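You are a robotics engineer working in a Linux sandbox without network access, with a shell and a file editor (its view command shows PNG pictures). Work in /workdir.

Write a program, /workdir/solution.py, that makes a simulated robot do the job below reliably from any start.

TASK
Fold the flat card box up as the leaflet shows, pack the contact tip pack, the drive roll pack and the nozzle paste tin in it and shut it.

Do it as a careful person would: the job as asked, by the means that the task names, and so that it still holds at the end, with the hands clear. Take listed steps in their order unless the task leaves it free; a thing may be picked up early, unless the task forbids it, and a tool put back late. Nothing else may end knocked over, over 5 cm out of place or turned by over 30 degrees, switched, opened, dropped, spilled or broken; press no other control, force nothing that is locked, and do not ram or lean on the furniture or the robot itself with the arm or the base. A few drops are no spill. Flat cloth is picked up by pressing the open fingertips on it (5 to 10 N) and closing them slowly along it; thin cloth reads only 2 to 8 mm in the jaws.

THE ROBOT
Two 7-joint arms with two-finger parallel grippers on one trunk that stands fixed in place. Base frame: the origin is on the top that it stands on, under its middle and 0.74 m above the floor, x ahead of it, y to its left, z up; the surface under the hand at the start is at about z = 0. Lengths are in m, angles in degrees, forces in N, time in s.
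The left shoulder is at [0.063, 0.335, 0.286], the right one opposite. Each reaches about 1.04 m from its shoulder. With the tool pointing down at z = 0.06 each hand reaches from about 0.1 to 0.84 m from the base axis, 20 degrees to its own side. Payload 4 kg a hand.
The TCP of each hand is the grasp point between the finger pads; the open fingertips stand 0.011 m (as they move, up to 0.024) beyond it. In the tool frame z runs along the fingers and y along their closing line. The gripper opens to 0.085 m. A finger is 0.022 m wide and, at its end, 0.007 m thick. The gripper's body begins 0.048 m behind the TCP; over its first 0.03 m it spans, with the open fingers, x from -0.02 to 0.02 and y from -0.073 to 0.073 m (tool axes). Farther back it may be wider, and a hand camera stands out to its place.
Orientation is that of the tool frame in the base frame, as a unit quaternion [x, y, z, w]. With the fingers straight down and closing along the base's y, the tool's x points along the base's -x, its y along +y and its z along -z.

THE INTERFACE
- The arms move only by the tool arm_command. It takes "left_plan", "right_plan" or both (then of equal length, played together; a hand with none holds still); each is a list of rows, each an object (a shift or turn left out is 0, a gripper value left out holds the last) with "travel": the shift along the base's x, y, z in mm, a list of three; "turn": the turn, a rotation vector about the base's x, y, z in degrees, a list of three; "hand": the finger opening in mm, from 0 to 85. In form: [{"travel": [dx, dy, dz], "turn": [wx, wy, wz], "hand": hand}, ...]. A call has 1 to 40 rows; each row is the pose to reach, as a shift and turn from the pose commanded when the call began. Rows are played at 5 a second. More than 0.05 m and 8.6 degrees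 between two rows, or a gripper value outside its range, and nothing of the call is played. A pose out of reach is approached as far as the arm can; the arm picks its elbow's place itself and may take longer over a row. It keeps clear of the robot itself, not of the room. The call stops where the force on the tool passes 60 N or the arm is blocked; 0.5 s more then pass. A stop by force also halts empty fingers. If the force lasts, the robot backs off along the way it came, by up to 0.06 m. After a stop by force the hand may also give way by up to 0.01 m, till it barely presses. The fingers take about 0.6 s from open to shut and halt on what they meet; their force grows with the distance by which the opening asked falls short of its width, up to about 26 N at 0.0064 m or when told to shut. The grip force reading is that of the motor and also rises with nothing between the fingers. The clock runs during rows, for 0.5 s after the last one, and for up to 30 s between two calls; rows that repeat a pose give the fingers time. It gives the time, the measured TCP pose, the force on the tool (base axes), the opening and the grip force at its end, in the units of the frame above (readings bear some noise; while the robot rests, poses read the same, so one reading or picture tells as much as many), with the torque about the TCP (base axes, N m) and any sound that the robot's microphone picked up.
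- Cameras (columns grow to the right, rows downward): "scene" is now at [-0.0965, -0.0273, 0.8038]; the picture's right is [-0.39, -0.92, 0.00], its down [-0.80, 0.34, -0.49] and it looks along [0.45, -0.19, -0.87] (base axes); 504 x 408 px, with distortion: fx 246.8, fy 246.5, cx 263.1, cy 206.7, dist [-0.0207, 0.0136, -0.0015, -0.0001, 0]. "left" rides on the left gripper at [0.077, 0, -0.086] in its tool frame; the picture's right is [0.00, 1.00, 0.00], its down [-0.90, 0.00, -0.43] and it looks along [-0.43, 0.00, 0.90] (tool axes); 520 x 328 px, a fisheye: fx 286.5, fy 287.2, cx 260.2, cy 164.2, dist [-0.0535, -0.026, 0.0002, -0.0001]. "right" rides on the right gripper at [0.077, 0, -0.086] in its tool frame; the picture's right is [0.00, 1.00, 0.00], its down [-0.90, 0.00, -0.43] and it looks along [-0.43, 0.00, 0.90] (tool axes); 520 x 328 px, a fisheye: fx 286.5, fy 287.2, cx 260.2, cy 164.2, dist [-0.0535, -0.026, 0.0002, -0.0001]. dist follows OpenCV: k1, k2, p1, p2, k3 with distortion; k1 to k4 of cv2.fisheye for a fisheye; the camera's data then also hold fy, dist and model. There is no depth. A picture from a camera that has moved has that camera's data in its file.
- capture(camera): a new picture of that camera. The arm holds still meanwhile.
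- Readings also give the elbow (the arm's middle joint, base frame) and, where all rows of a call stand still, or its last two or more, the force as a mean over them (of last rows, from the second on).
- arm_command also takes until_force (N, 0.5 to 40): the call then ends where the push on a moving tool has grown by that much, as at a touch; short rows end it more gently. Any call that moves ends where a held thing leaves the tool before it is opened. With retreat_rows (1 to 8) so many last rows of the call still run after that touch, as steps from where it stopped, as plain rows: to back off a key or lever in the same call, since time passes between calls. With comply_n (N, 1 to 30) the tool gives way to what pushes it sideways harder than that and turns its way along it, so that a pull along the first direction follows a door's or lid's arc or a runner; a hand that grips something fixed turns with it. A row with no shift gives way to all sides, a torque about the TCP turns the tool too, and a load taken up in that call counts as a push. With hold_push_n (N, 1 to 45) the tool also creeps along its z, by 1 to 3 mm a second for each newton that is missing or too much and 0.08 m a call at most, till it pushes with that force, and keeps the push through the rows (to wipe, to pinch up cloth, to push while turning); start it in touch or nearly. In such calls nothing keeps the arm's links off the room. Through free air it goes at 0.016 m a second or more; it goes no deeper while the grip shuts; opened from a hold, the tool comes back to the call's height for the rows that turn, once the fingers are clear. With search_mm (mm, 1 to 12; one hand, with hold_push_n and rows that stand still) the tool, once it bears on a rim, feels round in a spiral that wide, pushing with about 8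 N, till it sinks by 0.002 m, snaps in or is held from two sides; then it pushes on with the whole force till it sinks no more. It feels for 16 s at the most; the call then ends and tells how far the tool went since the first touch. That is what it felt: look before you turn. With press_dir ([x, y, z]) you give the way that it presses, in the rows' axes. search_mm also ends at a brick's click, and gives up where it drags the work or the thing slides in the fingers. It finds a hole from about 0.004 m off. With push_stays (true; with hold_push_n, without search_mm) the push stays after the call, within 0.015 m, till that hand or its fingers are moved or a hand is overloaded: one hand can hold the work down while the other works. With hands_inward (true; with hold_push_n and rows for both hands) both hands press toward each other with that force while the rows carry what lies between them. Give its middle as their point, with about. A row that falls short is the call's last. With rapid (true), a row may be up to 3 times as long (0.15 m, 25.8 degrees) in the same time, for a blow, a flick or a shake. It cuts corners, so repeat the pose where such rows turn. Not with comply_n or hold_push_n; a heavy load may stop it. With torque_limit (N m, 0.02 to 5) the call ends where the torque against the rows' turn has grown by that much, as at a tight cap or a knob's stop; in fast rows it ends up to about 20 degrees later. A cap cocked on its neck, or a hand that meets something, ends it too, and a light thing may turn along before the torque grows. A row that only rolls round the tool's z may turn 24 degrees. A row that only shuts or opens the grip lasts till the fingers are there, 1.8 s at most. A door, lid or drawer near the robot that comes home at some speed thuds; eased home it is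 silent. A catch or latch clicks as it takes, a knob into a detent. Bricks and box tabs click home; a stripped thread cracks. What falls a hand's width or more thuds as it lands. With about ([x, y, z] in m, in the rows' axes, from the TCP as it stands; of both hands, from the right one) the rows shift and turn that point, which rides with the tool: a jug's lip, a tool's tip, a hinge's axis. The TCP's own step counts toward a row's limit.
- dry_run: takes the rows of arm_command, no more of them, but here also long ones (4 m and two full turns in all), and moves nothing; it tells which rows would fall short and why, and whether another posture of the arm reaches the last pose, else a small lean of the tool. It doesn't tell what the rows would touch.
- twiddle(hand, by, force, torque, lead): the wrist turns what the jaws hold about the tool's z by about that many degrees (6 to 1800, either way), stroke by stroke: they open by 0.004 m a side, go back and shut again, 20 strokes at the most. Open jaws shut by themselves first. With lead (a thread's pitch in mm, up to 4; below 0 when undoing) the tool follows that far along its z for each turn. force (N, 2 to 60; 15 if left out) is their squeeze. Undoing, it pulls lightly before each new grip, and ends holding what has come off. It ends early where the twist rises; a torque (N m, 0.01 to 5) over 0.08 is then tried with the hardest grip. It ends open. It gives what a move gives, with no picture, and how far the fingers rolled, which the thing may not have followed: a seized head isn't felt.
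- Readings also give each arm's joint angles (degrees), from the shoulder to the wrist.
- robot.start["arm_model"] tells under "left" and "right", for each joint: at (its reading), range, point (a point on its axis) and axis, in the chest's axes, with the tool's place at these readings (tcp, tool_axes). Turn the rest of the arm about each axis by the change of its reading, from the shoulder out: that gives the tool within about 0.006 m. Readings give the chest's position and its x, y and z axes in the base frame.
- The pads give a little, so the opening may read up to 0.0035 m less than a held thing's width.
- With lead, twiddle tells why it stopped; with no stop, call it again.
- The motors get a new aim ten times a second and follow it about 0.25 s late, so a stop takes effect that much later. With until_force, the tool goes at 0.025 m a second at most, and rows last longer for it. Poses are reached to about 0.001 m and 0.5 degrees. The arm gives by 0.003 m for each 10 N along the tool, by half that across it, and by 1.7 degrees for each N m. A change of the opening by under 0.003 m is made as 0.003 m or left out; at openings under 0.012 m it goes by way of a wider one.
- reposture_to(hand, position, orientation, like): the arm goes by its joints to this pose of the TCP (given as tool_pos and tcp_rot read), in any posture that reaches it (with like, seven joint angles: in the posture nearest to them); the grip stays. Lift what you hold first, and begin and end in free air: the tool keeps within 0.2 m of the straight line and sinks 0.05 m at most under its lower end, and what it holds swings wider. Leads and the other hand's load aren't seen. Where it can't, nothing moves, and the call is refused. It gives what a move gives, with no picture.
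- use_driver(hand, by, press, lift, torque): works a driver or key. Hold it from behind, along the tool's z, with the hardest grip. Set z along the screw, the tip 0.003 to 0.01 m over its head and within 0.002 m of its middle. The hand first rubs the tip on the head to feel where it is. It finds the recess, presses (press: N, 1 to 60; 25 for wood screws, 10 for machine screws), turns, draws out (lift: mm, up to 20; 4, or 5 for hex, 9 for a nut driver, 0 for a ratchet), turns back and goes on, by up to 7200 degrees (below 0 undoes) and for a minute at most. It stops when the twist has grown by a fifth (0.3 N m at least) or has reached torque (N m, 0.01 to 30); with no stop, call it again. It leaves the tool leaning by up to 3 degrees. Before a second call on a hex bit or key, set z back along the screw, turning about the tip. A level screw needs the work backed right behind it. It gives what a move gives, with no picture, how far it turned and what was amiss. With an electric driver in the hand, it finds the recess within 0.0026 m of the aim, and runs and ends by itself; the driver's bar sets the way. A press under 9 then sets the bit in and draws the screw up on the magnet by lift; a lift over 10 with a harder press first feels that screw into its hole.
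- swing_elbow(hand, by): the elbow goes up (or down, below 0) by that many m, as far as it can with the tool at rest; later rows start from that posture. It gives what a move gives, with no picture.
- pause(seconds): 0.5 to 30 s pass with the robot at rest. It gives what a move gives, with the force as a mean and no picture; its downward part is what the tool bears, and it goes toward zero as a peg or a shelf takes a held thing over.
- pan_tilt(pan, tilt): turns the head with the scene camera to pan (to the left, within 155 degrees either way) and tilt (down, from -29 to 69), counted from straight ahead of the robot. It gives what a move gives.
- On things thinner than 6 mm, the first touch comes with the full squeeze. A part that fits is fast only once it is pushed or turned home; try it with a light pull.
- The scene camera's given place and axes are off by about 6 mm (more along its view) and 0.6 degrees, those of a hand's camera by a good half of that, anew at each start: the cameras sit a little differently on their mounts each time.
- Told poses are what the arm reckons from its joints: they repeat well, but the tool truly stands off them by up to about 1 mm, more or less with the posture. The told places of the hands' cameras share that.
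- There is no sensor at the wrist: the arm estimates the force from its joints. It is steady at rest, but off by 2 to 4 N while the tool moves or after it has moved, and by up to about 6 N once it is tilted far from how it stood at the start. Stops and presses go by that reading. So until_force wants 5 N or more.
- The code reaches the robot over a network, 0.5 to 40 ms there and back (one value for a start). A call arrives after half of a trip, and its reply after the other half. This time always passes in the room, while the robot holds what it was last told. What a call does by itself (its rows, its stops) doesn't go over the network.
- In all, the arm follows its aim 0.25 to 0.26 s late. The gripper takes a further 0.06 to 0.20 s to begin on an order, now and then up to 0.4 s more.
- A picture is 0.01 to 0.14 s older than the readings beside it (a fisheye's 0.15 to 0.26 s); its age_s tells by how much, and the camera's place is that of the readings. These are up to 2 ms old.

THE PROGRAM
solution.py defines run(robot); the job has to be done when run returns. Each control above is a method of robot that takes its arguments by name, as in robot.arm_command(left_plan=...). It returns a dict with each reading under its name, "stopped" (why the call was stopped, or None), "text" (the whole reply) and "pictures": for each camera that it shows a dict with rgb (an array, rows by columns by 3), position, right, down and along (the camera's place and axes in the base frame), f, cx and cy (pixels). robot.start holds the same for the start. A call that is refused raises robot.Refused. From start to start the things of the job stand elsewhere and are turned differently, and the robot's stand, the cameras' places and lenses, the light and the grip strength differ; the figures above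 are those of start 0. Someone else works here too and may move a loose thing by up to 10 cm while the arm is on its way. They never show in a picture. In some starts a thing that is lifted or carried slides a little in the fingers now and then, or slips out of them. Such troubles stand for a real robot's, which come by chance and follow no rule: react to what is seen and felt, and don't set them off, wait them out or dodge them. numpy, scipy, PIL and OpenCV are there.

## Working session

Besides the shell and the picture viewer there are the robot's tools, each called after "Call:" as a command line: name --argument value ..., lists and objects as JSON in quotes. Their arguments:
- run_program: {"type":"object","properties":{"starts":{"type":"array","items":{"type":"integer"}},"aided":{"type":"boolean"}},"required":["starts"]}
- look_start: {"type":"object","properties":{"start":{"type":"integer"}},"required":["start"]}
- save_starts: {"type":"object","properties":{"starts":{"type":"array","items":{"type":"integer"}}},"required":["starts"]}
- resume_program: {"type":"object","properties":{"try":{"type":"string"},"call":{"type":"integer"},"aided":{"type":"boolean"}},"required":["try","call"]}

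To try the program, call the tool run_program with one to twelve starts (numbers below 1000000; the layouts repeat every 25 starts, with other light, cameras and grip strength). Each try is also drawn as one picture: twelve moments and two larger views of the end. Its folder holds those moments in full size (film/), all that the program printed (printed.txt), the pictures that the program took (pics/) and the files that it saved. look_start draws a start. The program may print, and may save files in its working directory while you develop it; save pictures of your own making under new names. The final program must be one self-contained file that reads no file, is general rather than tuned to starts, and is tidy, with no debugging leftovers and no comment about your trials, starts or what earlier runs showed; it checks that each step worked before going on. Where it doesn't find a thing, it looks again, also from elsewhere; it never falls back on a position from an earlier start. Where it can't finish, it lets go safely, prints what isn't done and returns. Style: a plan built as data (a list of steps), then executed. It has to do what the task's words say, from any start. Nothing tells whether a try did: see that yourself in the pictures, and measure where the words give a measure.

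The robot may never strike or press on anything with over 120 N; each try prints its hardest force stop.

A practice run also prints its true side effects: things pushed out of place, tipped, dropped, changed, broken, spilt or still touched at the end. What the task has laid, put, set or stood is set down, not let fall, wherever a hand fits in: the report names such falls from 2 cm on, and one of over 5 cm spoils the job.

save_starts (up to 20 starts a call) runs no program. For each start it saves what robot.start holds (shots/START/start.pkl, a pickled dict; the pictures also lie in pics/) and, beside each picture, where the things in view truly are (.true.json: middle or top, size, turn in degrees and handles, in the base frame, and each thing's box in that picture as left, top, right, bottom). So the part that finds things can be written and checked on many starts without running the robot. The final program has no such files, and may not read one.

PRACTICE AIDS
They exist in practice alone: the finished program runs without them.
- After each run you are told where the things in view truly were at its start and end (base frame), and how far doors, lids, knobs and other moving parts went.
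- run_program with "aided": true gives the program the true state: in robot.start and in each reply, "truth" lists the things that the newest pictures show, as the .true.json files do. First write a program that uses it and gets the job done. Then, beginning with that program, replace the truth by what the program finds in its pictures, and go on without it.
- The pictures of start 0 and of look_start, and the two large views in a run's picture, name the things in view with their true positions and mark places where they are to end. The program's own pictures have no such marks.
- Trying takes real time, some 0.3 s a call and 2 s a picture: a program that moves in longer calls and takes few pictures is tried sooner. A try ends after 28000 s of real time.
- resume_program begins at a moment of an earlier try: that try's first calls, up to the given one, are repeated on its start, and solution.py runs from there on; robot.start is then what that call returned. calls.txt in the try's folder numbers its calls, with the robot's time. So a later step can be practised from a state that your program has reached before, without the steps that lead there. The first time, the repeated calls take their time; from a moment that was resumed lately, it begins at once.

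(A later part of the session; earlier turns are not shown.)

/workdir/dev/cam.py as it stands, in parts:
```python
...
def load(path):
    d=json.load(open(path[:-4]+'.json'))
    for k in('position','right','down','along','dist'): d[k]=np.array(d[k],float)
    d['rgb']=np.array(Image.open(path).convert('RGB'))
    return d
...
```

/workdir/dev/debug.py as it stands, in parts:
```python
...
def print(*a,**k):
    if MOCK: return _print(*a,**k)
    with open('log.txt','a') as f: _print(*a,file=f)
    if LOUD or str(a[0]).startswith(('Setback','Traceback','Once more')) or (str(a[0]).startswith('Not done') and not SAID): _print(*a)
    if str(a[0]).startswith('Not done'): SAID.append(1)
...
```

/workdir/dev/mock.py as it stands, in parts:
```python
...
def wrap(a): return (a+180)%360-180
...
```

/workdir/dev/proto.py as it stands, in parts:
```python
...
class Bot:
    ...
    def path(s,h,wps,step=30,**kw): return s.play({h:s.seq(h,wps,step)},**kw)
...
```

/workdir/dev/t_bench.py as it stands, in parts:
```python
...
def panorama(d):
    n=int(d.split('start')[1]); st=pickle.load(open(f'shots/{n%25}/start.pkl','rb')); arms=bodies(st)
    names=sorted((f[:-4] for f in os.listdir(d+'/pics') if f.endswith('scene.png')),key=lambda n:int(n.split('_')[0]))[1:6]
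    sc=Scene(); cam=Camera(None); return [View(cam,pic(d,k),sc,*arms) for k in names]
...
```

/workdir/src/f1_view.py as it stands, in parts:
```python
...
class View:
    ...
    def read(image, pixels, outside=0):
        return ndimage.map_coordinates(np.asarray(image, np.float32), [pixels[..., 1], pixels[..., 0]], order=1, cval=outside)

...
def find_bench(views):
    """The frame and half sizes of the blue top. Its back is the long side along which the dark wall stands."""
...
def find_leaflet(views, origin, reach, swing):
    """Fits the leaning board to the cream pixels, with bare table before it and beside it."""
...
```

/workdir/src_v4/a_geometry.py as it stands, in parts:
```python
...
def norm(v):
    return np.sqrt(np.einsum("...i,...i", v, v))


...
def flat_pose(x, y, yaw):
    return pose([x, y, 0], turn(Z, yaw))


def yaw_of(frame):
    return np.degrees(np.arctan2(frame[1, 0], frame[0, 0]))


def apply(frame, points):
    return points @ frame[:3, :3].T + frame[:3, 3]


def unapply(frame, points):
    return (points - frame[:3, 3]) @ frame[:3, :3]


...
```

View /workdir/pics/top.png

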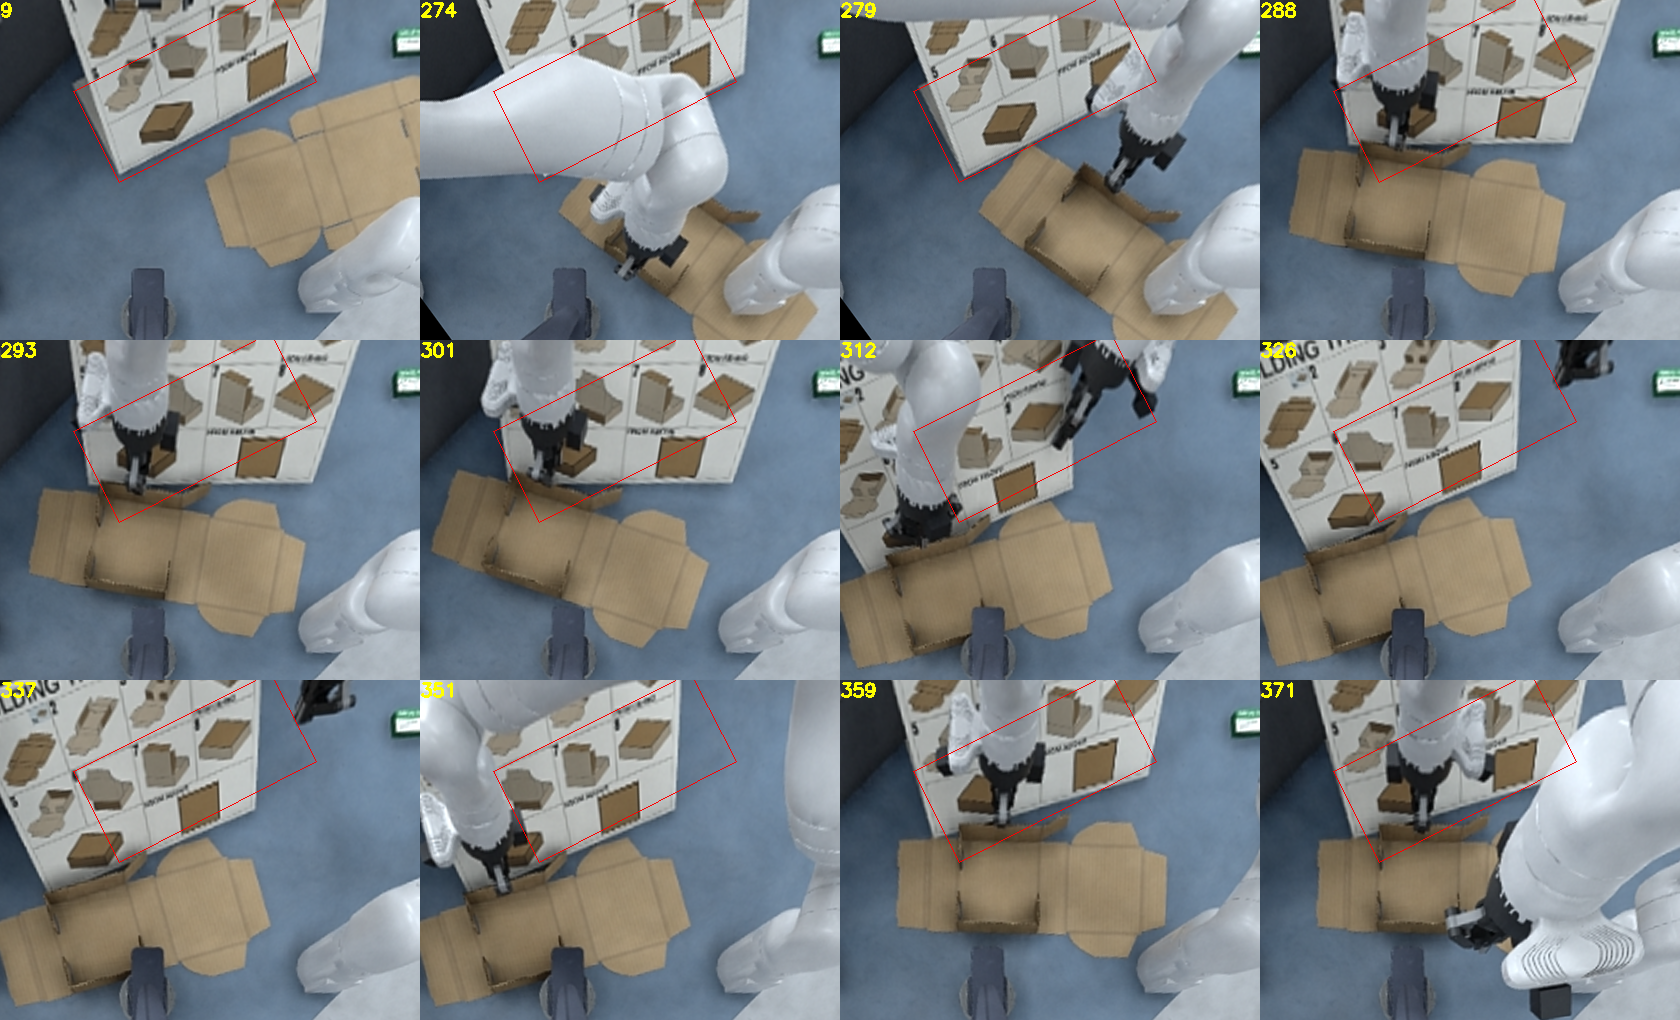

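```bash
cd /workdir && cat dev/t_bench.py dev/load.py; cat src/f1_view.py
```

```text
import sys; sys.path.insert(0,'/workdir/dev')
from t_item import *
import re
def panorama(d):
    n=int(d.split('start')[1]); st=pickle.load(open(f'shots/{n%25}/start.pkl','rb')); arms=bodies(st)
    names=sorted((f[:-4] for f in os.listdir(d+'/pics') if f.endswith('scene.png')),key=lambda n:int(n.split('_')[0]))[1:6]
    sc=Scene(); cam=Camera(None); return [View(cam,pic(d,k),sc,*arms) for k in names]
def table_points(views):
    steps = np.arange(-1300, 1300, 6)
    points = patch(steps, steps)
    votes = sum(view.at((2 * (view.table & (view.warmth < -0.17)) - 1) * ~view.hidden, points) for view in views)
    labels = ndimage.label(ndimage.binary_opening(votes.reshape(len(steps), -1) > 0.3, np.ones((7, 7))))[0].ravel()
    return points[(labels > 0) & (np.bincount(labels)[labels] > 700)]
if __name__=='__main__':
    D=sorted([d for d in glob.glob('runs/09[4578]_start*')],key=lambda d:int(d.split('start')[1])%25)
    out={}
    for d in D:
        out[d]=table_points(panorama(d)).astype(np.int16)
    pickle.dump(out,open('/tmp/benchpts.pkl','wb'))
import sys,types,glob,pickle,json,time,numpy as np,cv2
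sys.path.insert(0,'/workdir/dev')
M=types.ModuleType('sol'); sys.modules['sol']=M
for f in sorted(glob.glob('/workdir/src/*.py'))+['/workdir/dev/debug.py']: exec(compile(open(f).read(),f,'exec'),M.__dict__)
M.MOCK='/tmp/x'
globals().update({k:v for k,v in M.__dict__.items() if not k.startswith('__')})
def records(d):
    out=[]
    with open(d+'/looks.pkl','rb') as f:
        while True:
            try: r=pickle.load(f)
            except Exception: return out
            r['pic']['rgb']=cv2.imdecode(r['pic']['rgb'],1); out.append(r)
class FakeRobot:
    def __init__(s,reading): s.start=reading
def bodies(reading):
    rig=Rig(FakeRobot(reading)); return np.vstack([rig.body(h) for h in HANDS]+[TRUNK_BALLS[:,:3]]),np.r_[BALL_RADII,BALL_RADII,TRUNK_BALLS[:,3]]+3
def draw(im,view,pts,col,r=1):
    k=im.shape[0]/view.light.shape[0]
    for u,v in view.project(pts):
        if u>-900: cv2.circle(im,(int(round((u+.5)*k-.5)),int(round((v+.5)*k-.5))),r,col,-1)
def tile(ims,n,path='/workdir/pics/v.png'):
    h=max(i.shape[0] for i in ims); w=max(i.shape[1] for i in ims); S=np.zeros((h*((len(ims)+n-1)//n),w*n,3),np.uint8)
    for k,i in enumerate(ims): S[h*(k//n):h*(k//n)+i.shape[0],w*(k%n):w*(k%n)+i.shape[1]]=i
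    cv2.imwrite(path,S[...,::-1])
def states(p):
    out=[]
    with open(p,'rb') as f:
        while True:
            try: out.append(pickle.load(f))
            except Exception: return out
def plan_view(sc,boxes=(),dots=None,k=.4):
    im=np.full((int(1700*k),int(1500*k),3),255,np.uint8); P=lambda p:np.column_stack([(p[:,0]+600)*k,(850-p[:,1])*k]).astype(np.int32)
    sq=np.array([(-1,-1,0),(1,-1,0),(1,1,0),(-1,1,0)],float)
    cv2.fillPoly(im,[P(apply(sc.bench,sq*[*sc.bench_half,0]))],(200,215,235)); cv2.fillPoly(im,[P(apply(sc.leaflet,sq*[210,96.5,0]))],(220,220,160))
    if dots is not None:
        for p in P(dots): cv2.circle(im,tuple(map(int,p)),1,(0,150,0),-1)
    for p in [vec(0,0,0),*SHOULDER.values()]: cv2.circle(im,tuple(map(int,P(p[None])[0])),int(54*k),(90,90,90),-1)
    for n,f in sc.items.items(): cv2.fillPoly(im,[P(apply(f,sq*ITEMS[n].size/2))],(200,0,200))
    for i,b in enumerate([sc.box,*boxes]):
        F=panel_frames(sc.angles)
        for n,p in PANELS.items(): cv2.polylines(im,[P(apply(b@F[n],p.outline))],True,(160,90,0) if i==0 else (255,0,0),1)
    return im
# ---------------------------------------------------------------- pictures

TABLE_WARMTH, CARD_WARMTH = -0.235, 0.43     # log of red over blue, against neutral grey
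WARMTH_BINS = np.linspace(-1, 1, 201)


class Camera:
    """What has been learned about one camera: its colour cast and how it sits on its mount."""

    def __init__(self, columns):
        self.columns, self.mount, self.votes = columns, np.eye(4), np.zeros(len(WARMTH_BINS) - 1)

    def cast(self, warmths):
        """The warmth of neutral grey, told from where grey, table and card cluster in all pictures so far."""
        self.votes += np.histogram(warmths, WARMTH_BINS)[0]
        votes, casts = np.sqrt(ndimage.gaussian_filter1d(self.votes, 2)), np.arange(-0.16, 0.27, 0.005)
        fit = sum(np.interp(casts + known, WARMTH_BINS[1:] - 0.005, votes) for known in (TABLE_WARMTH, 0, CARD_WARMTH))
        return casts[fit.argmax()]


class View:
    """One picture, with what its pixels look like."""

    def __init__(self, camera, picture, scene, balls, radii):
        self.camera, self.lens, self.scene, self.trim = camera, picture, scene, np.eye(4)
        self.told = pose(1000 * np.array(picture["position"]), np.column_stack([picture[k] for k in ("right", "down", "along")]))
        self.rgb = np.asarray(picture["rgb"], np.float32)
        red, green, blue = np.moveaxis(np.log(cv2.GaussianBlur(self.rgb, (0, 0), 0.7) + 2), -1, 0)
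        self.shade, self.light = green, np.exp(green) / np.percentile(np.exp(green), 85)
        cast = camera.cast((red - blue)[self.light > 0.4])
        self.warmth, self.green = red - blue - cast, green - (red + blue) / 2
        self.table = (np.abs(self.warmth + 0.3) < 0.15) & (np.abs(self.green) < 0.07) & (self.light > 0.25)
        self.card = (self.warmth > 0.24) & (self.warmth < 1.2) & (np.abs(self.green - 0.07) < 0.12) & (self.light > 0.1)
        self.hidden = self.covered(self.ball_rims(balls, radii))
        self.shown = 1 - self.hidden.astype(np.float32)
        self.kind = (self.card.astype(np.float32) - self.table) * self.shown

    @property
    def frame(self):
        return self.told @ self.camera.mount @ self.trim

    def leaflet_pixels(self):
        corners = np.vstack([LEAFLET_FACE, LEAFLET_FACE[:2] * vec(1, -1, 1)]) * 1.03
        return self.covered([apply(self.scene.leaflet, np.vstack([np.linspace(a, b, 12) for a, b in product(corners, corners)]))])

    def blind_pixels(self):
        """Where the robot or the leaflet hides the bench."""
        return self.hidden | self.leaflet_pixels()

    @cached_property
    def backdrop(self):
        """Like kind, but without the card that the leaflet's drawings show."""
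        return np.where(self.leaflet_pixels() & self.card, 0, self.kind)

    @cached_property
    def tints(self):
        """For each item, how strongly the pixels show its colour and no other's; they count as coloured from 1 on."""
        tints = np.array([(item.tint[0] * self.warmth + item.tint[1] * self.green) / item.tint[2] for item in ITEMS.values()])
        return dict(zip(ITEMS, tints * (tints == tints.max(0)) * (self.light > 0.04)))

    def project(self, points):
        """Pixels for points in the base frame; far off the picture for points that are out of view."""
        x, y, z = np.moveaxis(unapply(self.frame, points), -1, 0)
        lens, k, off_axis = self.lens, self.lens["dist"], np.hypot(x, y) + 1e-9
        angle = np.arctan2(off_axis, z)
        if lens["model"] == "fisheye":
            square = angle * angle
            scale = angle * (1 + square * (k[0] + square * (k[1] + square * (k[2] + square * k[3])))) / off_axis
            u, v = x * scale, y * scale
        else:
            x, y = x / np.maximum(z, 1), y / np.maximum(z, 1)
            square = x * x + y * y
            scale = 1 + square * (k[0] + square * (k[1] + square * k[4]))
            u = x * scale + 2 * k[2] * x * y + k[3] * (square + 2 * x * x)
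            v = y * scale + 2 * k[3] * x * y + k[2] * (square + 2 * y * y)
        return np.stack([np.where(angle < 1.02, lens["cx"] + lens["f"] * u, -999), lens["cy"] + lens["fy"] * v], -1)

    @staticmethod
    def read(image, pixels, outside=0):
        return ndimage.map_coordinates(np.asarray(image, np.float32), [pixels[..., 1], pixels[..., 0]], order=1, cval=outside)

    def at(self, image, points, outside=0):
        return self.read(image, self.project(points), outside)

    def ball_rims(self, balls, radii):
        far = norm(balls - self.frame[:3, 3]) > radii + 25
        balls, radii = balls[far], radii[far]
        sight = unit(balls - self.frame[:3, 3])
        across = unit(np.cross(sight, self.frame[:3, 0] + 0.01))
        cosine, sine = cos_sin(np.arange(0, 360, 20)[:, None, None])
        return np.swapaxes(balls + radii[:, None] * (cosine * across + sine * np.cross(sight, across)), 0, 1)

    def covered(self, clouds):
        """The pixels inside the outlines of some clouds of points."""
        mask = np.zeros(self.light.shape, np.uint8)
        for cloud in clouds:
            pixels = self.project(cloud)
            pixels = pixels[pixels[:, 0] > -999].round().astype(np.int32)
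            if len(pixels) > 2:
                cv2.fillConvexPoly(mask, cv2.convexHull(pixels), 1)
        return mask > 0


def seek(views, evidence, points, weights, origin, reach, swing):
    """The frame near the origin where weighted points gather most evidence, and the mean that they gather there."""
    size = norm(points).max()
    step = max(min(max(reach) / 4, size / 10), max(reach) / 20)
    spin = min(np.degrees(step / size) * 1.7, 12)
    evidence = [np.asarray(image, np.float32) for image in evidence]
    xs, ys, yaws = [np.arange(-(limit // pitch), limit // pitch + 1) * pitch
                    for limit, pitch in zip((*reach, swing), (step, step, spin))]
    while True:
        frames = grid_frames(origin, xs, ys, yaws).reshape(-1, 4, 4)
        scores = np.concatenate([sum(view.at(image, placed(part, points)) for view, image in zip(views, evidence)) @ weights
                                 for part in np.array_split(frames, len(frames) // 2000 + 1)])
        origin = frames[scores.argmax()]
        if step < 1.2:
            return origin, scores.max() / np.abs(weights).sum()
        step, spin = step / 2, spin / 2
        xs = ys = np.arange(-3, 4) * step
        yaws = np.arange(-3, 4) * spin if swing else [0]


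def patch(xs, ys, z=0):
    return np.stack(np.broadcast_arrays(np.asarray(xs, float)[:, None], ys, z), -1).reshape(-1, 3)


def bench_points(scene, pitch, z=0):
    return apply(scene.bench, patch(*[np.arange(-half, half, pitch) for half in scene.bench_half], z))


def find_bench(views):
    """The frame and half sizes of the blue top. Its back is the long side along which the dark wall stands."""
    steps = np.arange(-1300, 1300, 6)
    points = patch(steps, steps)
    votes = sum(view.at((2 * (view.table & (view.warmth < -0.17)) - 1) * ~view.hidden, points) for view in views)
    labels = ndimage.label(ndimage.binary_opening(votes.reshape(len(steps), -1) > 0.3, np.ones((7, 7))))[0].ravel()
    points = points[(labels > 0) & (np.bincount(labels)[labels] > 700)]
    if not len(points):
        raise Trouble("the bench is not in sight")

    def extent(yaw):
        return np.percentile(unapply(flat_pose(0, 0, yaw), points)[:, :2], (0.3, 99.7), axis=0) + vec(-4, 4)[:, None]

    def hugging(yaw):
        (low, high), local = extent(yaw), unapply(flat_pose(0, 0, yaw), points)[:, :2]
        return np.clip(24 - np.minimum(local - low, high - local).min(1), 0, 24).sum()

    yaw = max(np.arange(0, 90, 0.5), key=hugging)
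    yaw += 90 * np.diff(extent(yaw), axis=0).argmax()
    low, high = extent(yaw)
    middle, half = flat_pose(0, 0, yaw) @ flat_pose(*(low + high) / 2, 0), (high - low) / 2
    beyond = patch(np.linspace(-half[0], half[0], 40), half[1] + vec(30, 60))
    return min((middle, middle @ flat_pose(0, 0, 180)), key=lambda frame: np.nanmedian(
        [view.at(view.light, apply(frame, beyond), np.nan) for view in views])), half


def leaflet_points(xs, shares):
    """Points of the leaflet's face, by how far up it they are."""
    return np.vstack([patch(xs, LEAFLET_FACE[0, 1:2] + share * (LEAFLET_FACE[2, 1] - LEAFLET_FACE[0, 1]), share * LEAFLET_FACE[2, 2])
                      for share in shares])


def find_leaflet(views, origin, reach, swing):
    """Fits the leaning board to the cream pixels, with bare table before it and beside it."""
    evidence = []
    for view in views:
        cream = np.clip((cv2.GaussianBlur(view.warmth, (0, 0), 1) - 0.02) / 0.03, -0.3, 1) * np.where(view.card, 0.3, 1)
        evidence.append(np.where(view.table | (view.light < 0.45), -1, cream) * ~view.hidden)
    across = np.linspace(-204, 204, 9)
    inside = np.vstack([leaflet_points(across, (0.02, 0.25, 0.5, 0.75, 0.98)), patch(across[[0, -1]], vec(0, 85))])
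    outside = np.vstack([leaflet_points((-217, 217), np.linspace(0, 1, 7)), patch(across, vec(-104))])
    weights = np.r_[np.ones(len(inside)), -np.ones(len(outside))]
    return seek(views, evidence, np.vstack([inside, outside]), weights, origin, reach, swing)[0]


def face_points(angles, spacing):
    """Points spread over the faces of all panels, in the box frame."""
    frames, grid = panel_frames(angles), patch(np.arange(-6, 7) * spacing, np.arange(-186, 318, spacing), CARD / 2)
    inside = (PANEL_PLANES[..., :3] @ grid.T - PANEL_PLANES[..., 3:]).max(1) < -0.5
    return np.vstack([apply(frames[name], grid[chosen]) for name, chosen in zip(PANELS, inside)])


def find_box(views, scene):
    """For each quarter turn of the box in its present shape, the place where it covers most card and least table."""
    evidence = [(view.card - 2.0 * view.table) * ~view.blind_pixels() for view in views]
    spots, points = bench_points(scene, 12), face_points(scene.angles, 22)
    card = spots[np.any([view.at(image, spots) > 0.5 for view, image in zip(views, evidence)], 0)]
    if len(card) < 30:
        raise Trouble("the box is not in sight")
    middle = pose(points.mean(0) * vec(1, 1, 0))
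    origins = [flat_pose(*np.median(card, 0)[:2], yaw) for yaw in range(0, 360, 90)]
    return [seek(views, evidence, unapply(middle, points), np.ones(len(points)), origin, (130, 130), 45)[0] @ np.linalg.inv(middle)
            for origin in origins]


def item_points(item, grow, z):
    """Points round an item, so far outside its outline."""
    half = item.size[:2] / 2 + grow
    if item.round:
        return np.column_stack([*(half[:, None] * cos_sin(np.arange(0, 360, 20))), np.full(18, z)])
    shares = np.linspace(-1, 1, 5)
    return np.vstack([patch(half[0] * shares, half[1] * vec(-1, 1), z), patch(half[0] * vec(-1, 1), half[1] * shares[1:-1], z)])


def find_item(views, name, spots):
    """The item's frame, if a patch of its colour and size shows near one of the spots."""
    item = ITEMS[name]
    blind = [view.blind_pixels() for view in views]
    colours = [(view.tints[name] > 1) & ~mask for view, mask in zip(views, blind)]
    votes = sum(view.at(ndimage.uniform_filter(colour * 1.0, 5), spots) for view, colour in zip(views, colours))
    if votes.max() < 0.15:
        return None
    start = np.median(spots[(norm(spots - spots[votes.argmax()]) < 50) & (votes > 0.3 * votes.max())], 0)
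    ranges = vec(*[norm(view.frame[:3, 3] - start) / (view.at(~mask, start[None])[0] + 0.01) for view, mask in zip(views, blind)])
    near, evidence = [k for k in ranges.argsort()[:2] if ranges[k] < 1.5 * ranges.min()], []
    for k in near:
        foreign = views[k].table | views[k].card | (sum(views[k].tints.values()) > 1)
        evidence.append(ndimage.gaussian_filter(np.select([colours[k], foreign], [1, -1], 0.7), 1.2) * ~blind[k])
    inside = np.vstack([item_points(item, grow, z)
                        for grow, z in ((-2, item.size[2]), (-9, item.size[2]), (-2, item.bright_from + 2))])
    outside = np.vstack([item_points(item, 3, z) for z in (item.bright_from, item.size[2])])
    weights = np.r_[np.ones(len(inside)), np.full(len(outside), -0.5)]
    frame, score = seek([views[k] for k in near], evidence, np.vstack([inside, outside]), weights,
                        pose(start * vec(1, 1, 0)), (28, 28), 90 * (not item.round))
    return frame if score > 0.15 * len(near) else None
```

```bash
cd /workdir && cat src/f3_eyes.py; cat dev/leaflets.txt | head -30
```

```text
# ---------------------------------------------------------------- keeping track of things

HEAD = vec(-120, 0, 800)
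PANS = (-144, -72, 0, 72, 144)


class Eyes:
    """Keeps the scene up to date from the cameras."""

    def __init__(self, rig, scene):
        self.rig, self.scene, self.tracker = rig, scene, Tracker(scene)
        self.loose = set()     # creases that have been folded and are free to swing
        self.unseen = {}       # creases that have been worked and not seen since, with their angles before
        self.lost = True       # whether the box has to be looked for afresh
        self.handled = False   # whether it has been handled since the last look
        self.last_seen = {}    # where each item was last found
        self.faced, self.panorama = None, []

    def picture(self, camera):
        hiding = {hand: np.r_[:10] if hand == camera else np.r_[:len(BALL_RADII)] for hand in HANDS}
        balls = np.vstack([np.column_stack([self.rig.body(hand), BALL_RADII])[hiding[hand]] for hand in HANDS] + [TRUNK_BALLS])
        balls = np.vstack([balls] + [(*self.rig.aim[hand][:3, 3], 42) for hand in HANDS if self.rig.is_holding(hand)])
        reply = self.rig.call("capture", camera=camera)
        log_picture(self, camera, reply)
        return View(self.tracker.cameras[camera], reply["pictures"][camera], self.scene, balls[:, :3], balls[:, 3] + 3)

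    def turn_head(self, pan, tilt):
        self.rig.take(self.rig.call("pan_tilt", pan=float(np.clip(pan, -150, 150)), tilt=float(min(tilt, 68))))

    def look(self, point, hands):
        """Pictures from the hands and from the head, which turns toward the point."""
        if self.faced is None or norm(point - self.faced) > 150:
            x, y, z = point - HEAD
            self.turn_head(np.degrees(np.arctan2(y, x)), np.degrees(np.arctan2(-z, np.hypot(x, y))))
            self.faced = point
        self.rig.wait(0.5)
        return [self.picture(camera) for camera in (*hands, "scene")]

    def look_round(self):
        self.faced, self.panorama = None, []
        for pan in PANS:
            self.turn_head(pan, 58)
            self.rig.wait(0.5)
            self.panorama.append(self.picture("scene"))

    def survey(self):
        """Finds the bench, the leaflet, the box and those items that the head can see."""
        scene = self.scene
        self.look_round()
        if scene.bench is None:
            scene.bench, scene.bench_half = find_bench(self.panorama)
            scene.leaflet = find_leaflet(self.panorama, scene.bench, scene.bench_half - 90, 40)
        self.note_items(self.panorama, [name for name in ITEMS if scene.box is None])
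        self.place_box_afresh()

    def sharpen(self):
        """Goes over the first pictures again, once it is known how the cameras sit."""
        self.scene.bench, self.scene.bench_half = find_bench(self.panorama[:len(PANS)])
        self.scene.leaflet = find_leaflet(self.panorama, self.scene.leaflet, (24, 24), 5)
        self.note_items(self.panorama)

    def doubt(self, shift, yaw, expected=()):
        """Takes note that the box has been handled, and of the angles that this was meant to leave."""
        self.handled, self.tracker.spread = True, self.tracker.widened(shift, yaw, dict.fromkeys(self.loose, 3.5))
        for name in expected:
            self.unseen.setdefault(name, self.scene.angles.get(name, 0))
            self.tracker.settle(name, expected[name], 3)
            self.loose.add(name)

    def forget(self):
        """Has everything looked for afresh."""
        self.lost = True
        self.scene.items.clear()

    def lock(self, angles):
        """Takes note of creases that are now held at known angles."""
        for name, angle in angles.items():
            self.tracker.settle(name, angle, 0.6)
            self.unseen.pop(name, None)
            self.loose.discard(name)

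    def trial(self, views, box, expected, shift, creases):
        """A fit that begins with a search over the whole range of the creases, given with their earlier angles."""
        guesses = [{**expected, **{name: before + share * (expected[name] - before) for name, before in creases.items()}}
                   for share in np.linspace(1, 0, 9 if creases else 1)]
        angles, leads = max(guesses, key=lambda angles: agreement(views, box, angles) + 2 * CLEAR_LEAD * (angles is guesses[0])), {}
        for name in sorted(creases, key=CREASES.index):
            angles[name], leads[name] = scan_crease(views, box, angles, name, 360)
        spread = self.tracker.widened(shift, shift / 4, {name: 3 if lead > CLEAR_LEAD else 8 for name, lead in leads.items()})
        return self.tracker.fit(views, box, angles, spread), leads

    def trials(self, views, boxes, shifts):
        """Rounds of fits from these places, which take ever less for granted."""
        expected = self.scene.angles
        doubtful = {**{name: expected[name] for name in self.loose}, **self.unseen}
        for shift, creases in [(shift, self.unseen) for shift in shifts] + [(6, doubtful)]:
            yield [self.trial(views, box, expected, shift, creases) for box in boxes]
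        if self.unseen:
            rough = [rough_fit(views, box, expected, list(self.unseen)) for box in boxes]
            yield [self.trial(views, box, angles, 4, {name: angles[name] for name in doubtful}) for box, angles in rough]

    def locate(self, views, boxes, shifts):
        """Takes over the best fit of the box to the views; the box is lost if none matches them."""
        fits = []
        for trials in self.trials(views, boxes, shifts):
            fits += trials
            fit, leads = max(fits, key=lambda trial: trial[0].match - 0.003 * len(trial[1]))
            if fit.match > 0.88:
                break
        self.lost = fit.match < 0.8
        if not self.lost:
            self.tracker.adopt(fit)
            for name in leads:
                angle, lead = scan_crease(views, fit.box, fit.angles, name, 18)
                self.tracker.settle(name, angle, 2 if lead > CLEAR_LEAD else 8)
                if min(lead, leads[name] + 2) > CLEAR_LEAD:
                    self.unseen.pop(name, None)
        log_leads(self, leads, fit)
        log_box(self, f'{len(boxes)}x{len(fits)//len(boxes)}')

    def place_box_afresh(self):
        """Finds the box in the head's pictures, whichever way round it lies."""
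        views = sorted(self.panorama, key=lambda view: -view.at(view.card, bench_points(self.scene, 20)).sum())[:2]
        self.locate(views, find_box(views, self.scene), [12])
        self.handled = True
        if self.lost:
            raise Trouble("the box does not look as it should")

    def watch_box(self, hands, within=np.inf):
        """Sees where the box is and how it is folded; it is a setback if it is not within so much of where it was."""
        before = self.scene.box
        views, self.handled = self.look(apply(before, 60 * Y), hands), False
        self.locate(views, [before], [1.5, 12])
        if self.lost or apart(before, self.scene.box) @ vec(1, 2) > within:
            raise Trouble("the box is not where it was")
        self.check_items(views)
        return views

    def note_items(self, views, names=ITEMS):
        """Looks for the items all over the bench; gives those that it finds."""
        spots = bench_points(self.scene, 8, 14)
        found = {name: find_item(views, name, spots[self.scene.inset(spots) > 25]) for name in names}
        found = {name: frame for name, frame in found.items() if frame is not None and self.scene.inset(frame[:3, 3]) > 0}
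        self.scene.items.update(found)
        self.last_seen.update(found)
        log_items(self, found)
        return found

    def check_items(self, views):
        """Forgets an item's place if the table is bare there, and looks for it again."""
        for name, frame in list(self.scene.items.items()):
            if max(view.at(-view.kind, apply(frame, item_points(ITEMS[name], -9, 9))).mean() for view in views) > 0.75:
                del self.scene.items[name]
                log('   gone', name)
                self.note_items(views, [name])

    def spot_item(self, name, point, hands):
        return name in self.note_items(self.look(point, hands), [name])

    def watch_item(self, name, hand, within):
        """How the item's place differs from what was known, as a shift and turn; it is a setback if that is much."""
        before = self.scene.place_of(name)
        del self.scene.items[name]
        if not self.spot_item(name, before[:3, 3], [hand]):
            raise Trouble(f"the {name} is no longer there")
        now = self.scene.items[name]
        spin = 0 if ITEMS[name].round else (yaw_of(now) - yaw_of(before) + 90) % 180 - 90
        if apart(before, now)[0] > within or abs(spin) > 20:
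            raise Trouble(f"the {name} is not where it was")
        return flat_pose(*now[:2, 3], yaw_of(before) + spin) @ np.linalg.inv(before)

    def item_in_box(self, name):
        """The item's frame in the box frame, if it is seen to lie in the box."""
        box = self.scene.box
        found = find_item(self.look(box[:3, 3], HANDS), name, apply(box, patch(*[np.arange(-64, 65, 8)] * 2, 17)))
        return None if found is None else np.linalg.inv(box) @ found

    def likely_places(self, name):
        """Where the head saw most of the item's colour, then the middles of the parts of the bench that it did not see bare."""
        scene, spots = self.scene, bench_points(self.scene, 10, 9)
        spots = spots[(scene.distance(spots) > 15) & (scene.inset(spots) > 30)]
        tint = np.max([view.at(view.tints[name] * ~view.blind_pixels(), spots) for view in self.panorama], 0)
        places = [spots[tint.argmax()]]
        bare = np.max([view.at(-view.kind, spots) for view in self.panorama], 0)
        spots = spots[(bare < 0.5) & (scene.box_distance(spots) > 20)][::2]
        while len(spots) and len(places) < 9:
            near = norm(spots[:, None] - spots) < 170
            cluster = near[near.sum(1).argmax()]
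            places.append(spots[cluster].mean(0))
            spots = spots[~cluster]
        return places
{1:(-142,268,89.5),13:(-219,-123,74),16:(-192,-156,86),17:(-184,-184,98),18:(-196,-142,99.5),20:(-162,282,77),9:(-202,-102,83)}
```

```bash
cd /workdir && export OMP_NUM_THREADS=1 OPENBLAS_NUM_THREADS=1 && cat dev/t_item.py | head -20; ls shots/6 shots/6/pics; python3 - <<'E'
import json
j=json.load(open('/workdir/shots/6/pics/000_scene.true.json')); print(str(j)[:600])
E
grep -n "def log_box" -A14 dev/debug.py; grep -n -i "leaflet" dev/debug.py
```

```text
import sys; sys.path.insert(0,'/workdir/dev')
from load import *
import os
def pic(d,name):
    p=json.load(open(f'{d}/pics/{name}.json')); p['rgb']=cv2.imread(f'{d}/pics/{name}.png')[...,::-1].copy(); p.setdefault('model','pinhole'); return p
if __name__=='__main__':
    d='runs/095_start2026'; names=sorted(f[:-4] for f in os.listdir(d+'/pics') if f.endswith('png'))
    sc=Scene(); cams={k:Camera(None) for k in('left','right','scene')}
    sc.leaflet=flat_pose(-900,900,0)
    none=(np.zeros((1,3))+1e4,np.ones(1))
    for n in names[:60]: View(cams[n.split('_')[1]],pic(d,n),sc,*none)
    spots=patch(np.arange(0,600,8),np.arange(100,700,8),14)
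    for a in ['602_right','608_left','614_right','620_left']:
        b=f'{int(a[:3])+1}_scene'
        vs=[View(cams[n.split('_')[1]],pic(d,n),sc,*none) for n in (a,b)]
        for sel in ([0,1],[0],[1]):
            f=find_item([vs[k] for k in sel],'contact tip pack',spots); print(a,sel,None if f is None else (f[:2,3],round(yaw_of(f))))
    ims=[]
    for a in ['602_right','608_left']:
        v=View(cams[a.split('_')[1]],pic(d,a),sc,*none); col=item_tint(v,'contact tip pack')>1
shots/6:
pics
start.pkl

shots/6/pics:
000_left.json
000_left.png
000_left.true.json
000_right.json
000_right.png
000_right.true.json
000_scene.json
000_scene.png
000_scene.true.json
{'time_s': 0.0, 'things': [{'name': 'flat card box', 'centre': [0.294, -0.431, 0.002], 'size': [0.173, 0.153, 0.003], 'yaw': 17.0, 'tilt': 0, 'foot_top_z': [0.0, 0.003], 'box': [196, 181, 245, 218]}, {'name': 'contact tip pack', 'centre': [0.444, -0.634, 0.009], 'size': [0.062, 0.042, 0.018], 'yaw': -123.0, 'tilt': 0, 'foot_top_z': [0.0, 0.018], 'box': [213, 150, 228, 161]}, {'name': 'flat card box inside', 'top': [0.294, -0.43, 0.003], 'size': [0.146, 0.116], 'yaw': 17.0}, {'name': 'drive roll pack', 'centre': [0.516, -0.5, 0.009], 'size': [0.075, 0.04, 0.018], 'yaw': -87.0, 'tilt': 0, 'foot_
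83:def log_box(eyes,tag):
84-    T=fresh_truth(); sc=eyes.scene; out=[]; FRESH.clear()
85-    if 'box' in T and sc.box is not None: out.append(f"err {unapply(T['box'],sc.box[:3,3])[:2]} {wrap(yaw_of(sc.box)-yaw_of(T['box'])):.1f}"+(f" TILT {T['tilt']}" if T['tilt']>2 else ''))
86-    for k in CREASES:
87-        a=sc.angles.get(k,0); t=T['angles'].get(k)
88-        if k in eyes.leads or (t is not None and abs(a-t)>5): out.append(f"{short(k)} {a:.0f}"+('' if t is None else f"({t:.0f})"+'!'*int(abs(a-t)>8))+(f" c{eyes.leads[k]:.0f}" if k in eyes.leads else '')+'?'*(k in eyes.unseen))
89-    log(f"  look {LOOK[0]} t{eyes.rig.reading['clock']:.0f} {'LOST ' if eyes.lost else ''}{tag} m{eyes.tracker.match:.2f} sd{eyes.tracker.place_error():.1f}",*out); LOOK[0]+=1
90-def log_items(eyes,found):
91-    fresh_truth(); T=TRUTH
92-    if found: log('  items',LOOK[0],*[n[:3]+(f" {apart(f,T['items'][n])[0]:.1f}/{0 if ITEMS[n].round else (yaw_of(f)-yaw_of(T['items'][n])+90)%180-90:.0f}" if n in T['items'] else f' {f[:2,3]}') for n,f in found.items()])
93-    if found: LOOK[0]+=1
37:        elif n=='leaflet': out['leaflet']=f
```

```bash
cd /workdir && export OMP_NUM_THREADS=1 OPENBLAS_NUM_THREADS=1 && cat > dev/t_leaf.py <<'E'
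import sys; sys.path.insert(0,'/workdir/dev')
from t_bench import *
B=eval(open('dev/leaflets.txt').read())
def true_leaflet(n):
    n%=25
    if n in B: return flat_pose(*B[n])
    for t in json.load(open(f'shots/{n}/pics/000_scene.true.json'))['things']:
        if t['name']=='leaflet': return flat_pose(1000*t['centre'][0],1000*t['centre'][1],t['yaw'])
C=np.array([(-210,-96.5,0),(210,-96.5,0),(210,96.5,0),(-210,96.5,0)])
def err(f,T): return norm(apply(f,C)-apply(T,C)).max()
def number(d): return int(d.split('start')[1])
if __name__=='__main__':
    D=sorted([d for p in sys.argv[1:] for d in glob.glob('runs/'+p)],key=lambda d:number(d)%25)
    for d in D:
        V=panorama(d); bench,half=find_bench(V); T=true_leaflet(number(d)); t=time.time()
        f=M.find_leaflet(V,bench,half-90,40)
        print(d[5:],number(d)%25,'err %.0f'%err(f,T),unapply(T,f[:3,3])[:2].round(),round(wrap(yaw_of(f)-yaw_of(T)),1),'rel yaw',round(wrap(yaw_of(T)-yaw_of(bench))),'%.1fs'%(time.time()-t),flush=True)
E
(python3 dev/t_leaf.py '099_*' '100_*' > /tmp/l1.txt 2>&1 &); python3 dev/t_leaf.py '101_*' '098_*' ; sleep 5; cat /tmp/l1.txt
```

```text
101_start55000 0 err 18 [-4. -2.] -3.5 rel yaw -4 0.2s
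101_start56001 1 err 4 [1. 1.] 0.5 rel yaw 0 0.3s
101_start57002 2 err 11 [ 1. 10.] 0.2 rel yaw 8 0.2s
101_start58003 3 err 12 [-7.  5.] -0.9 rel yaw -6 0.2s
101_start59004 4 err 56 [-24. -40.] 2.5 rel yaw -4 0.2s
101_start60005 5 err 14 [11. -5.] -0.7 rel yaw -7 0.2s
101_start61006 6 err 21 [12. 10.] -1.6 rel yaw -18 0.2s
101_start62007 7 err 13 [ 1. 12.] 0.4 rel yaw 13 0.2s
101_start63008 8 err 11 [ 3. -2.] -1.9 rel yaw -3 0.2s
098_start13312 12 err 10 [ 6. -2.] -0.9 rel yaw -2 0.3s
098_start14338 13 err 11 [-3. -9.] -0.4 rel yaw -16 0.2s
098_start15364 14 err 52 [ 25. -26.] 4.0 rel yaw 12 0.2s
098_start16390 15 err 6 [-5. -1.] -0.3 rel yaw -8 0.2s
098_start17416 16 err 22 [8. 0.] 4.3 rel yaw -4 0.2s
098_start18442 17 err 8 [-4.  3.] -0.7 rel yaw 8 0.2s
098_start19468 18 err 8 [ 0. -3.] 1.2 rel yaw 8 0.2s
098_start20494 19 err 10 [ 9. -1.] -0.6 rel yaw 10 0.2s
098_start21520 20 err 15 [-5. 14.] -0.1 rel yaw -13 0.2s
098_start22546 21 err 7 [4. 2.] -0.7 rel yaw -11 0.2s
101_start52022 22 err 15 [ 5. 12.] -0.6 rel yaw -11 0.2s
098_start23572 22 err 28 [ 3. -8.] -5.0 rel yaw -9 0.2s
101_start53023 23 err 18 [13.  8.] -0.9 rel yaw 3 0.2s
098_start24598 23 err 5 [ 0. -3.] -0.6 rel yaw 3 0.2s
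101_start54024 24 err 11 [2. 9.] 0.4 rel yaw -5 0.2s
099_start30000 0 err 59 [-30. -38.] 2.7 rel yaw -4 0.2s
099_start31001 1 err 4 [2. 3.] 0.2 rel yaw 0 0.2s
099_start32002 2 err 67 [-38.  -3.] -9.5 rel yaw 10 0.2s
099_start33003 3 err 10 [ 6. -0.] -1.5 rel yaw -6 0.2s
099_start34004 4 err 5 [ 3. -2.] -0.3 rel yaw -3 0.2s
099_start35005 5 err 9 [-4. -2.] -1.3 rel yaw -9 0.2s
099_start36006 6 err 10 [ 1. -4.] -1.5 rel yaw -18 0.2s
099_start37007 7 err 66 [-35.  -1.] -10.2 rel yaw 12 0.2s
099_start38008 8 err 14 [3. 9.] -1.0 rel yaw -3 0.3s
099_start39009 9 err 22 [  8. -10.] 2.3 rel yaw -8 0.2s
100_start40010 10 err 4 [-0.  1.] -0.8 rel yaw -20 0.2s
100_start41011 11 err 4 [2. 3.] -0.3 rel yaw 0 0.2s
099_start13312 12 err 13 [10. -1.] -1.0 rel yaw -2 0.2s
100_start42012 12 err 68 [-34. -57.] -0.4 rel yaw -2 0.2s
100_start43013 13 err 9 [-8. -1.] 0.5 rel yaw -16 0.2s
100_start44014 14 err 74 [45. -9.] 8.7 rel yaw 10 0.2s
100_start45015 15 err 13 [-7. -3.] -1.5 rel yaw -7 0.2s
100_start46016 16 err 3 [-3. -1.] -0.1 rel yaw -4 0.3s
100_start47017 17 err 12 [ 6. -3.] 1.4 rel yaw 8 0.2s
100_start48018 18 err 2 [-0. -0.] -0.5 rel yaw 10 0.2s
100_start49019 19 err 24 [14. 14.] -1.1 rel yaw 9 0.2s
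100_start50020 20 err 14 [-4. 11.] -0.4 rel yaw -13 0.2s
100_start51021 21 err 8 [-0.  7.] 0.2 rel yaw -11 0.2s
099_start25624 24 err 6 [ 3. -3.] -0.4 rel yaw -4 0.2s
```

```bash
cd /workdir && export OMP_NUM_THREADS=1 OPENBLAS_NUM_THREADS=1 && ls -d runs/*/looks.pkl | sed 's/runs\///; s/_start.*//' | sort | uniq -c | tr '\n' ' '; cat src/b_arm.py | sed -n 60,103p; sed -n 1,60p src/e_rig.py; ls runs/101_start61006/pics | grep png | head -22 | tr '\n' ' '
```

```text
      7 062       4 063       1 064       1 065       1 066       8 067       6 068       4 069       8 070       8 071       8 077      12 079       1 083      12 084      12 094      12 097     joints = [np.stack([q1, q2, q3, q4, np.arctan2(flip * rest[..., 1, 2], flip * rest[..., 0, 2]),
                        flip * np.arccos(np.clip(rest[..., 2, 2], -1, 1)),
                        np.arctan2(flip * rest[..., 2, 1], -flip * rest[..., 2, 0])], -1) for flip in (1, -1)]
    return (np.degrees(np.stack(joints, -2)) * JOINT_SIGN[hand], SHOULDER[hand] + upper,
            UPPER_ARM + FOREARM - length[..., 0, 0])


def nearest_posture(hand, target, joints):
    options = inverse(hand, target, np.arange(-120, 121, 2.))[0].reshape(-1, 7)
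    return options[np.argmin(((options - joints) ** 2).sum(-1))]


def compliance(hand, joints):
    """How far the fingertips give under a force, as a matrix in mm for each N."""
    poses = forward(hand, np.vstack([joints, joints + 0.01 * np.eye(7)]))[0]
    levers, axes = (poses[1:, :3, 3] - poses[0, :3, 3]) / np.radians(0.01), poses[0, :3, :3]
    return 0.95e-6 * levers.T @ levers + axes @ np.diag([0.18, 0.18, 0.32]) @ axes.T


def hand_balls(poses, opening):
    local = np.stack(np.broadcast_arrays(
        HAND_BALLS[:, 0], HAND_BALLS[:, 1] + HAND_BALLS[:, 4] * np.asarray(opening)[..., None], -HAND_BALLS[:, 2]), -1)
    return local @ np.swapaxes(poses[..., :3, :3], -1, -2) + poses[..., None, :3, 3]


def arm_balls(hand, poses, elbow):
    wrist = poses[..., :3, 3] - WRIST_TO_TIP * poses[..., :3, 2]
    return np.stack([elbow + share * (wrist - elbow) for share in (.8, .6, .4, .2, 0)]
                    + [elbow + share * (SHOULDER[hand] - elbow) for share in (.17, .34, .5, .67)], -2)


def body_balls(hand, joints, opening):
    poses, elbow = forward(hand, joints)
    return np.concatenate([hand_balls(poses, opening), arm_balls(hand, poses, elbow)], -2)


def body_gap(first, second):
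    """Clearance between each of some bodies [n, balls, 3] and each of some others [m, balls, 3]."""
    a, b = first.reshape(-1, 3), second.reshape(-1, 3)
    gaps = np.sqrt(np.maximum((a * a).sum(1)[:, None] + (b * b).sum(1) - 2 * a @ b.T, 0))
    gaps = gaps.reshape(first.shape[:2] + second.shape[:2]) - BALL_RADII
    return (gaps.min(3) - BALL_RADII[:, None]).min(1)


# ---------------------------------------------------------------- driving the robot

MOST_GIVE = 28     # an arm that lags its aim by much more counts as blocked


class Rig:
    """The robot in this program's units, with the poses last commanded."""

    def __init__(self, robot):
        self.robot, self.reading = robot, robot.start
        self.aim = {hand: self.measured(hand) for hand in HANDS}
        self.clicks = 0

    def measured(self, hand):
        axes = Rotation.from_quat(self.reading[hand + "_tcp_rot"]).as_matrix()
        return pose(1000 * np.array(self.reading[hand + "_tool_pos"]) + TCP_TO_TIP * axes[:, 2], axes)

    def force(self, hand):
        return np.array(self.reading[hand + "_contact_force"])

    def opening(self, hand):
        return 1000 * self.reading[hand + "_gripper_width"]

    def is_holding(self, hand):
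        return self.opening(hand) > 12 and self.reading[hand + "_finger_force"] > 8

    def posture(self, hand):
        return nearest_posture(hand, self.aim[hand], np.array(self.reading[hand + "_joint angles"]))

    def body(self, hand):
        return body_balls(hand, self.posture(hand), self.opening(hand))

    def call(self, control, **arguments):
        try:
            return getattr(self.robot, control)(**arguments)
        except self.robot.Refused as refusal:
            self.aim = {hand: self.measured(hand) for hand in HANDS}
            raise Trouble(f"the robot refused: {refusal}") from None

    def take(self, reply, hands=(), may_stop=False):
        self.reading = reply
        self.clicks += " ".join(re.findall("heard:(.*)", reply["text"])).count("click")
        log_reply(self, reply)
        if reply["stopped"] or "out of reach" in reply["text"]:
            self.aim.update({hand: self.measured(hand) for hand in (HANDS if reply["stopped"] else hands)})
            if not reply["stopped"]:
                raise OutOfReach("a pose was out of reach")
            if not may_stop:
                raise Trouble(f"the arm {reply['stopped']}")

    def rows(self, hand, waypoints, step):
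        """Poses and openings, one for each row; a waypoint is a pose or a pose with an opening."""
        rows, last = [], self.aim[hand]
        for waypoint in waypoints:
            target, opening = waypoint if isinstance(waypoint, tuple) else (waypoint, None)
            distance, angle = apart(last, target)
            count = max(1, int(np.ceil(max(distance / step, angle / 8) - 1e-6)))
            rows += [(between(last, target, (k + 1) / count), opening) for k in range(count)]
            last = target
        return rows
000_left.png 000_right.png 000_scene.png 003_scene.png 006_scene.png 009_scene.png 012_scene.png 015_scene.png 021_left.png 022_scene.png 031_left.png 032_scene.png 040_right.png 041_scene.png 048_right.png 049_scene.png 055_left.png 056_right.png 057_scene.png 076_left.png 077_right.png 078_scene.png 
```

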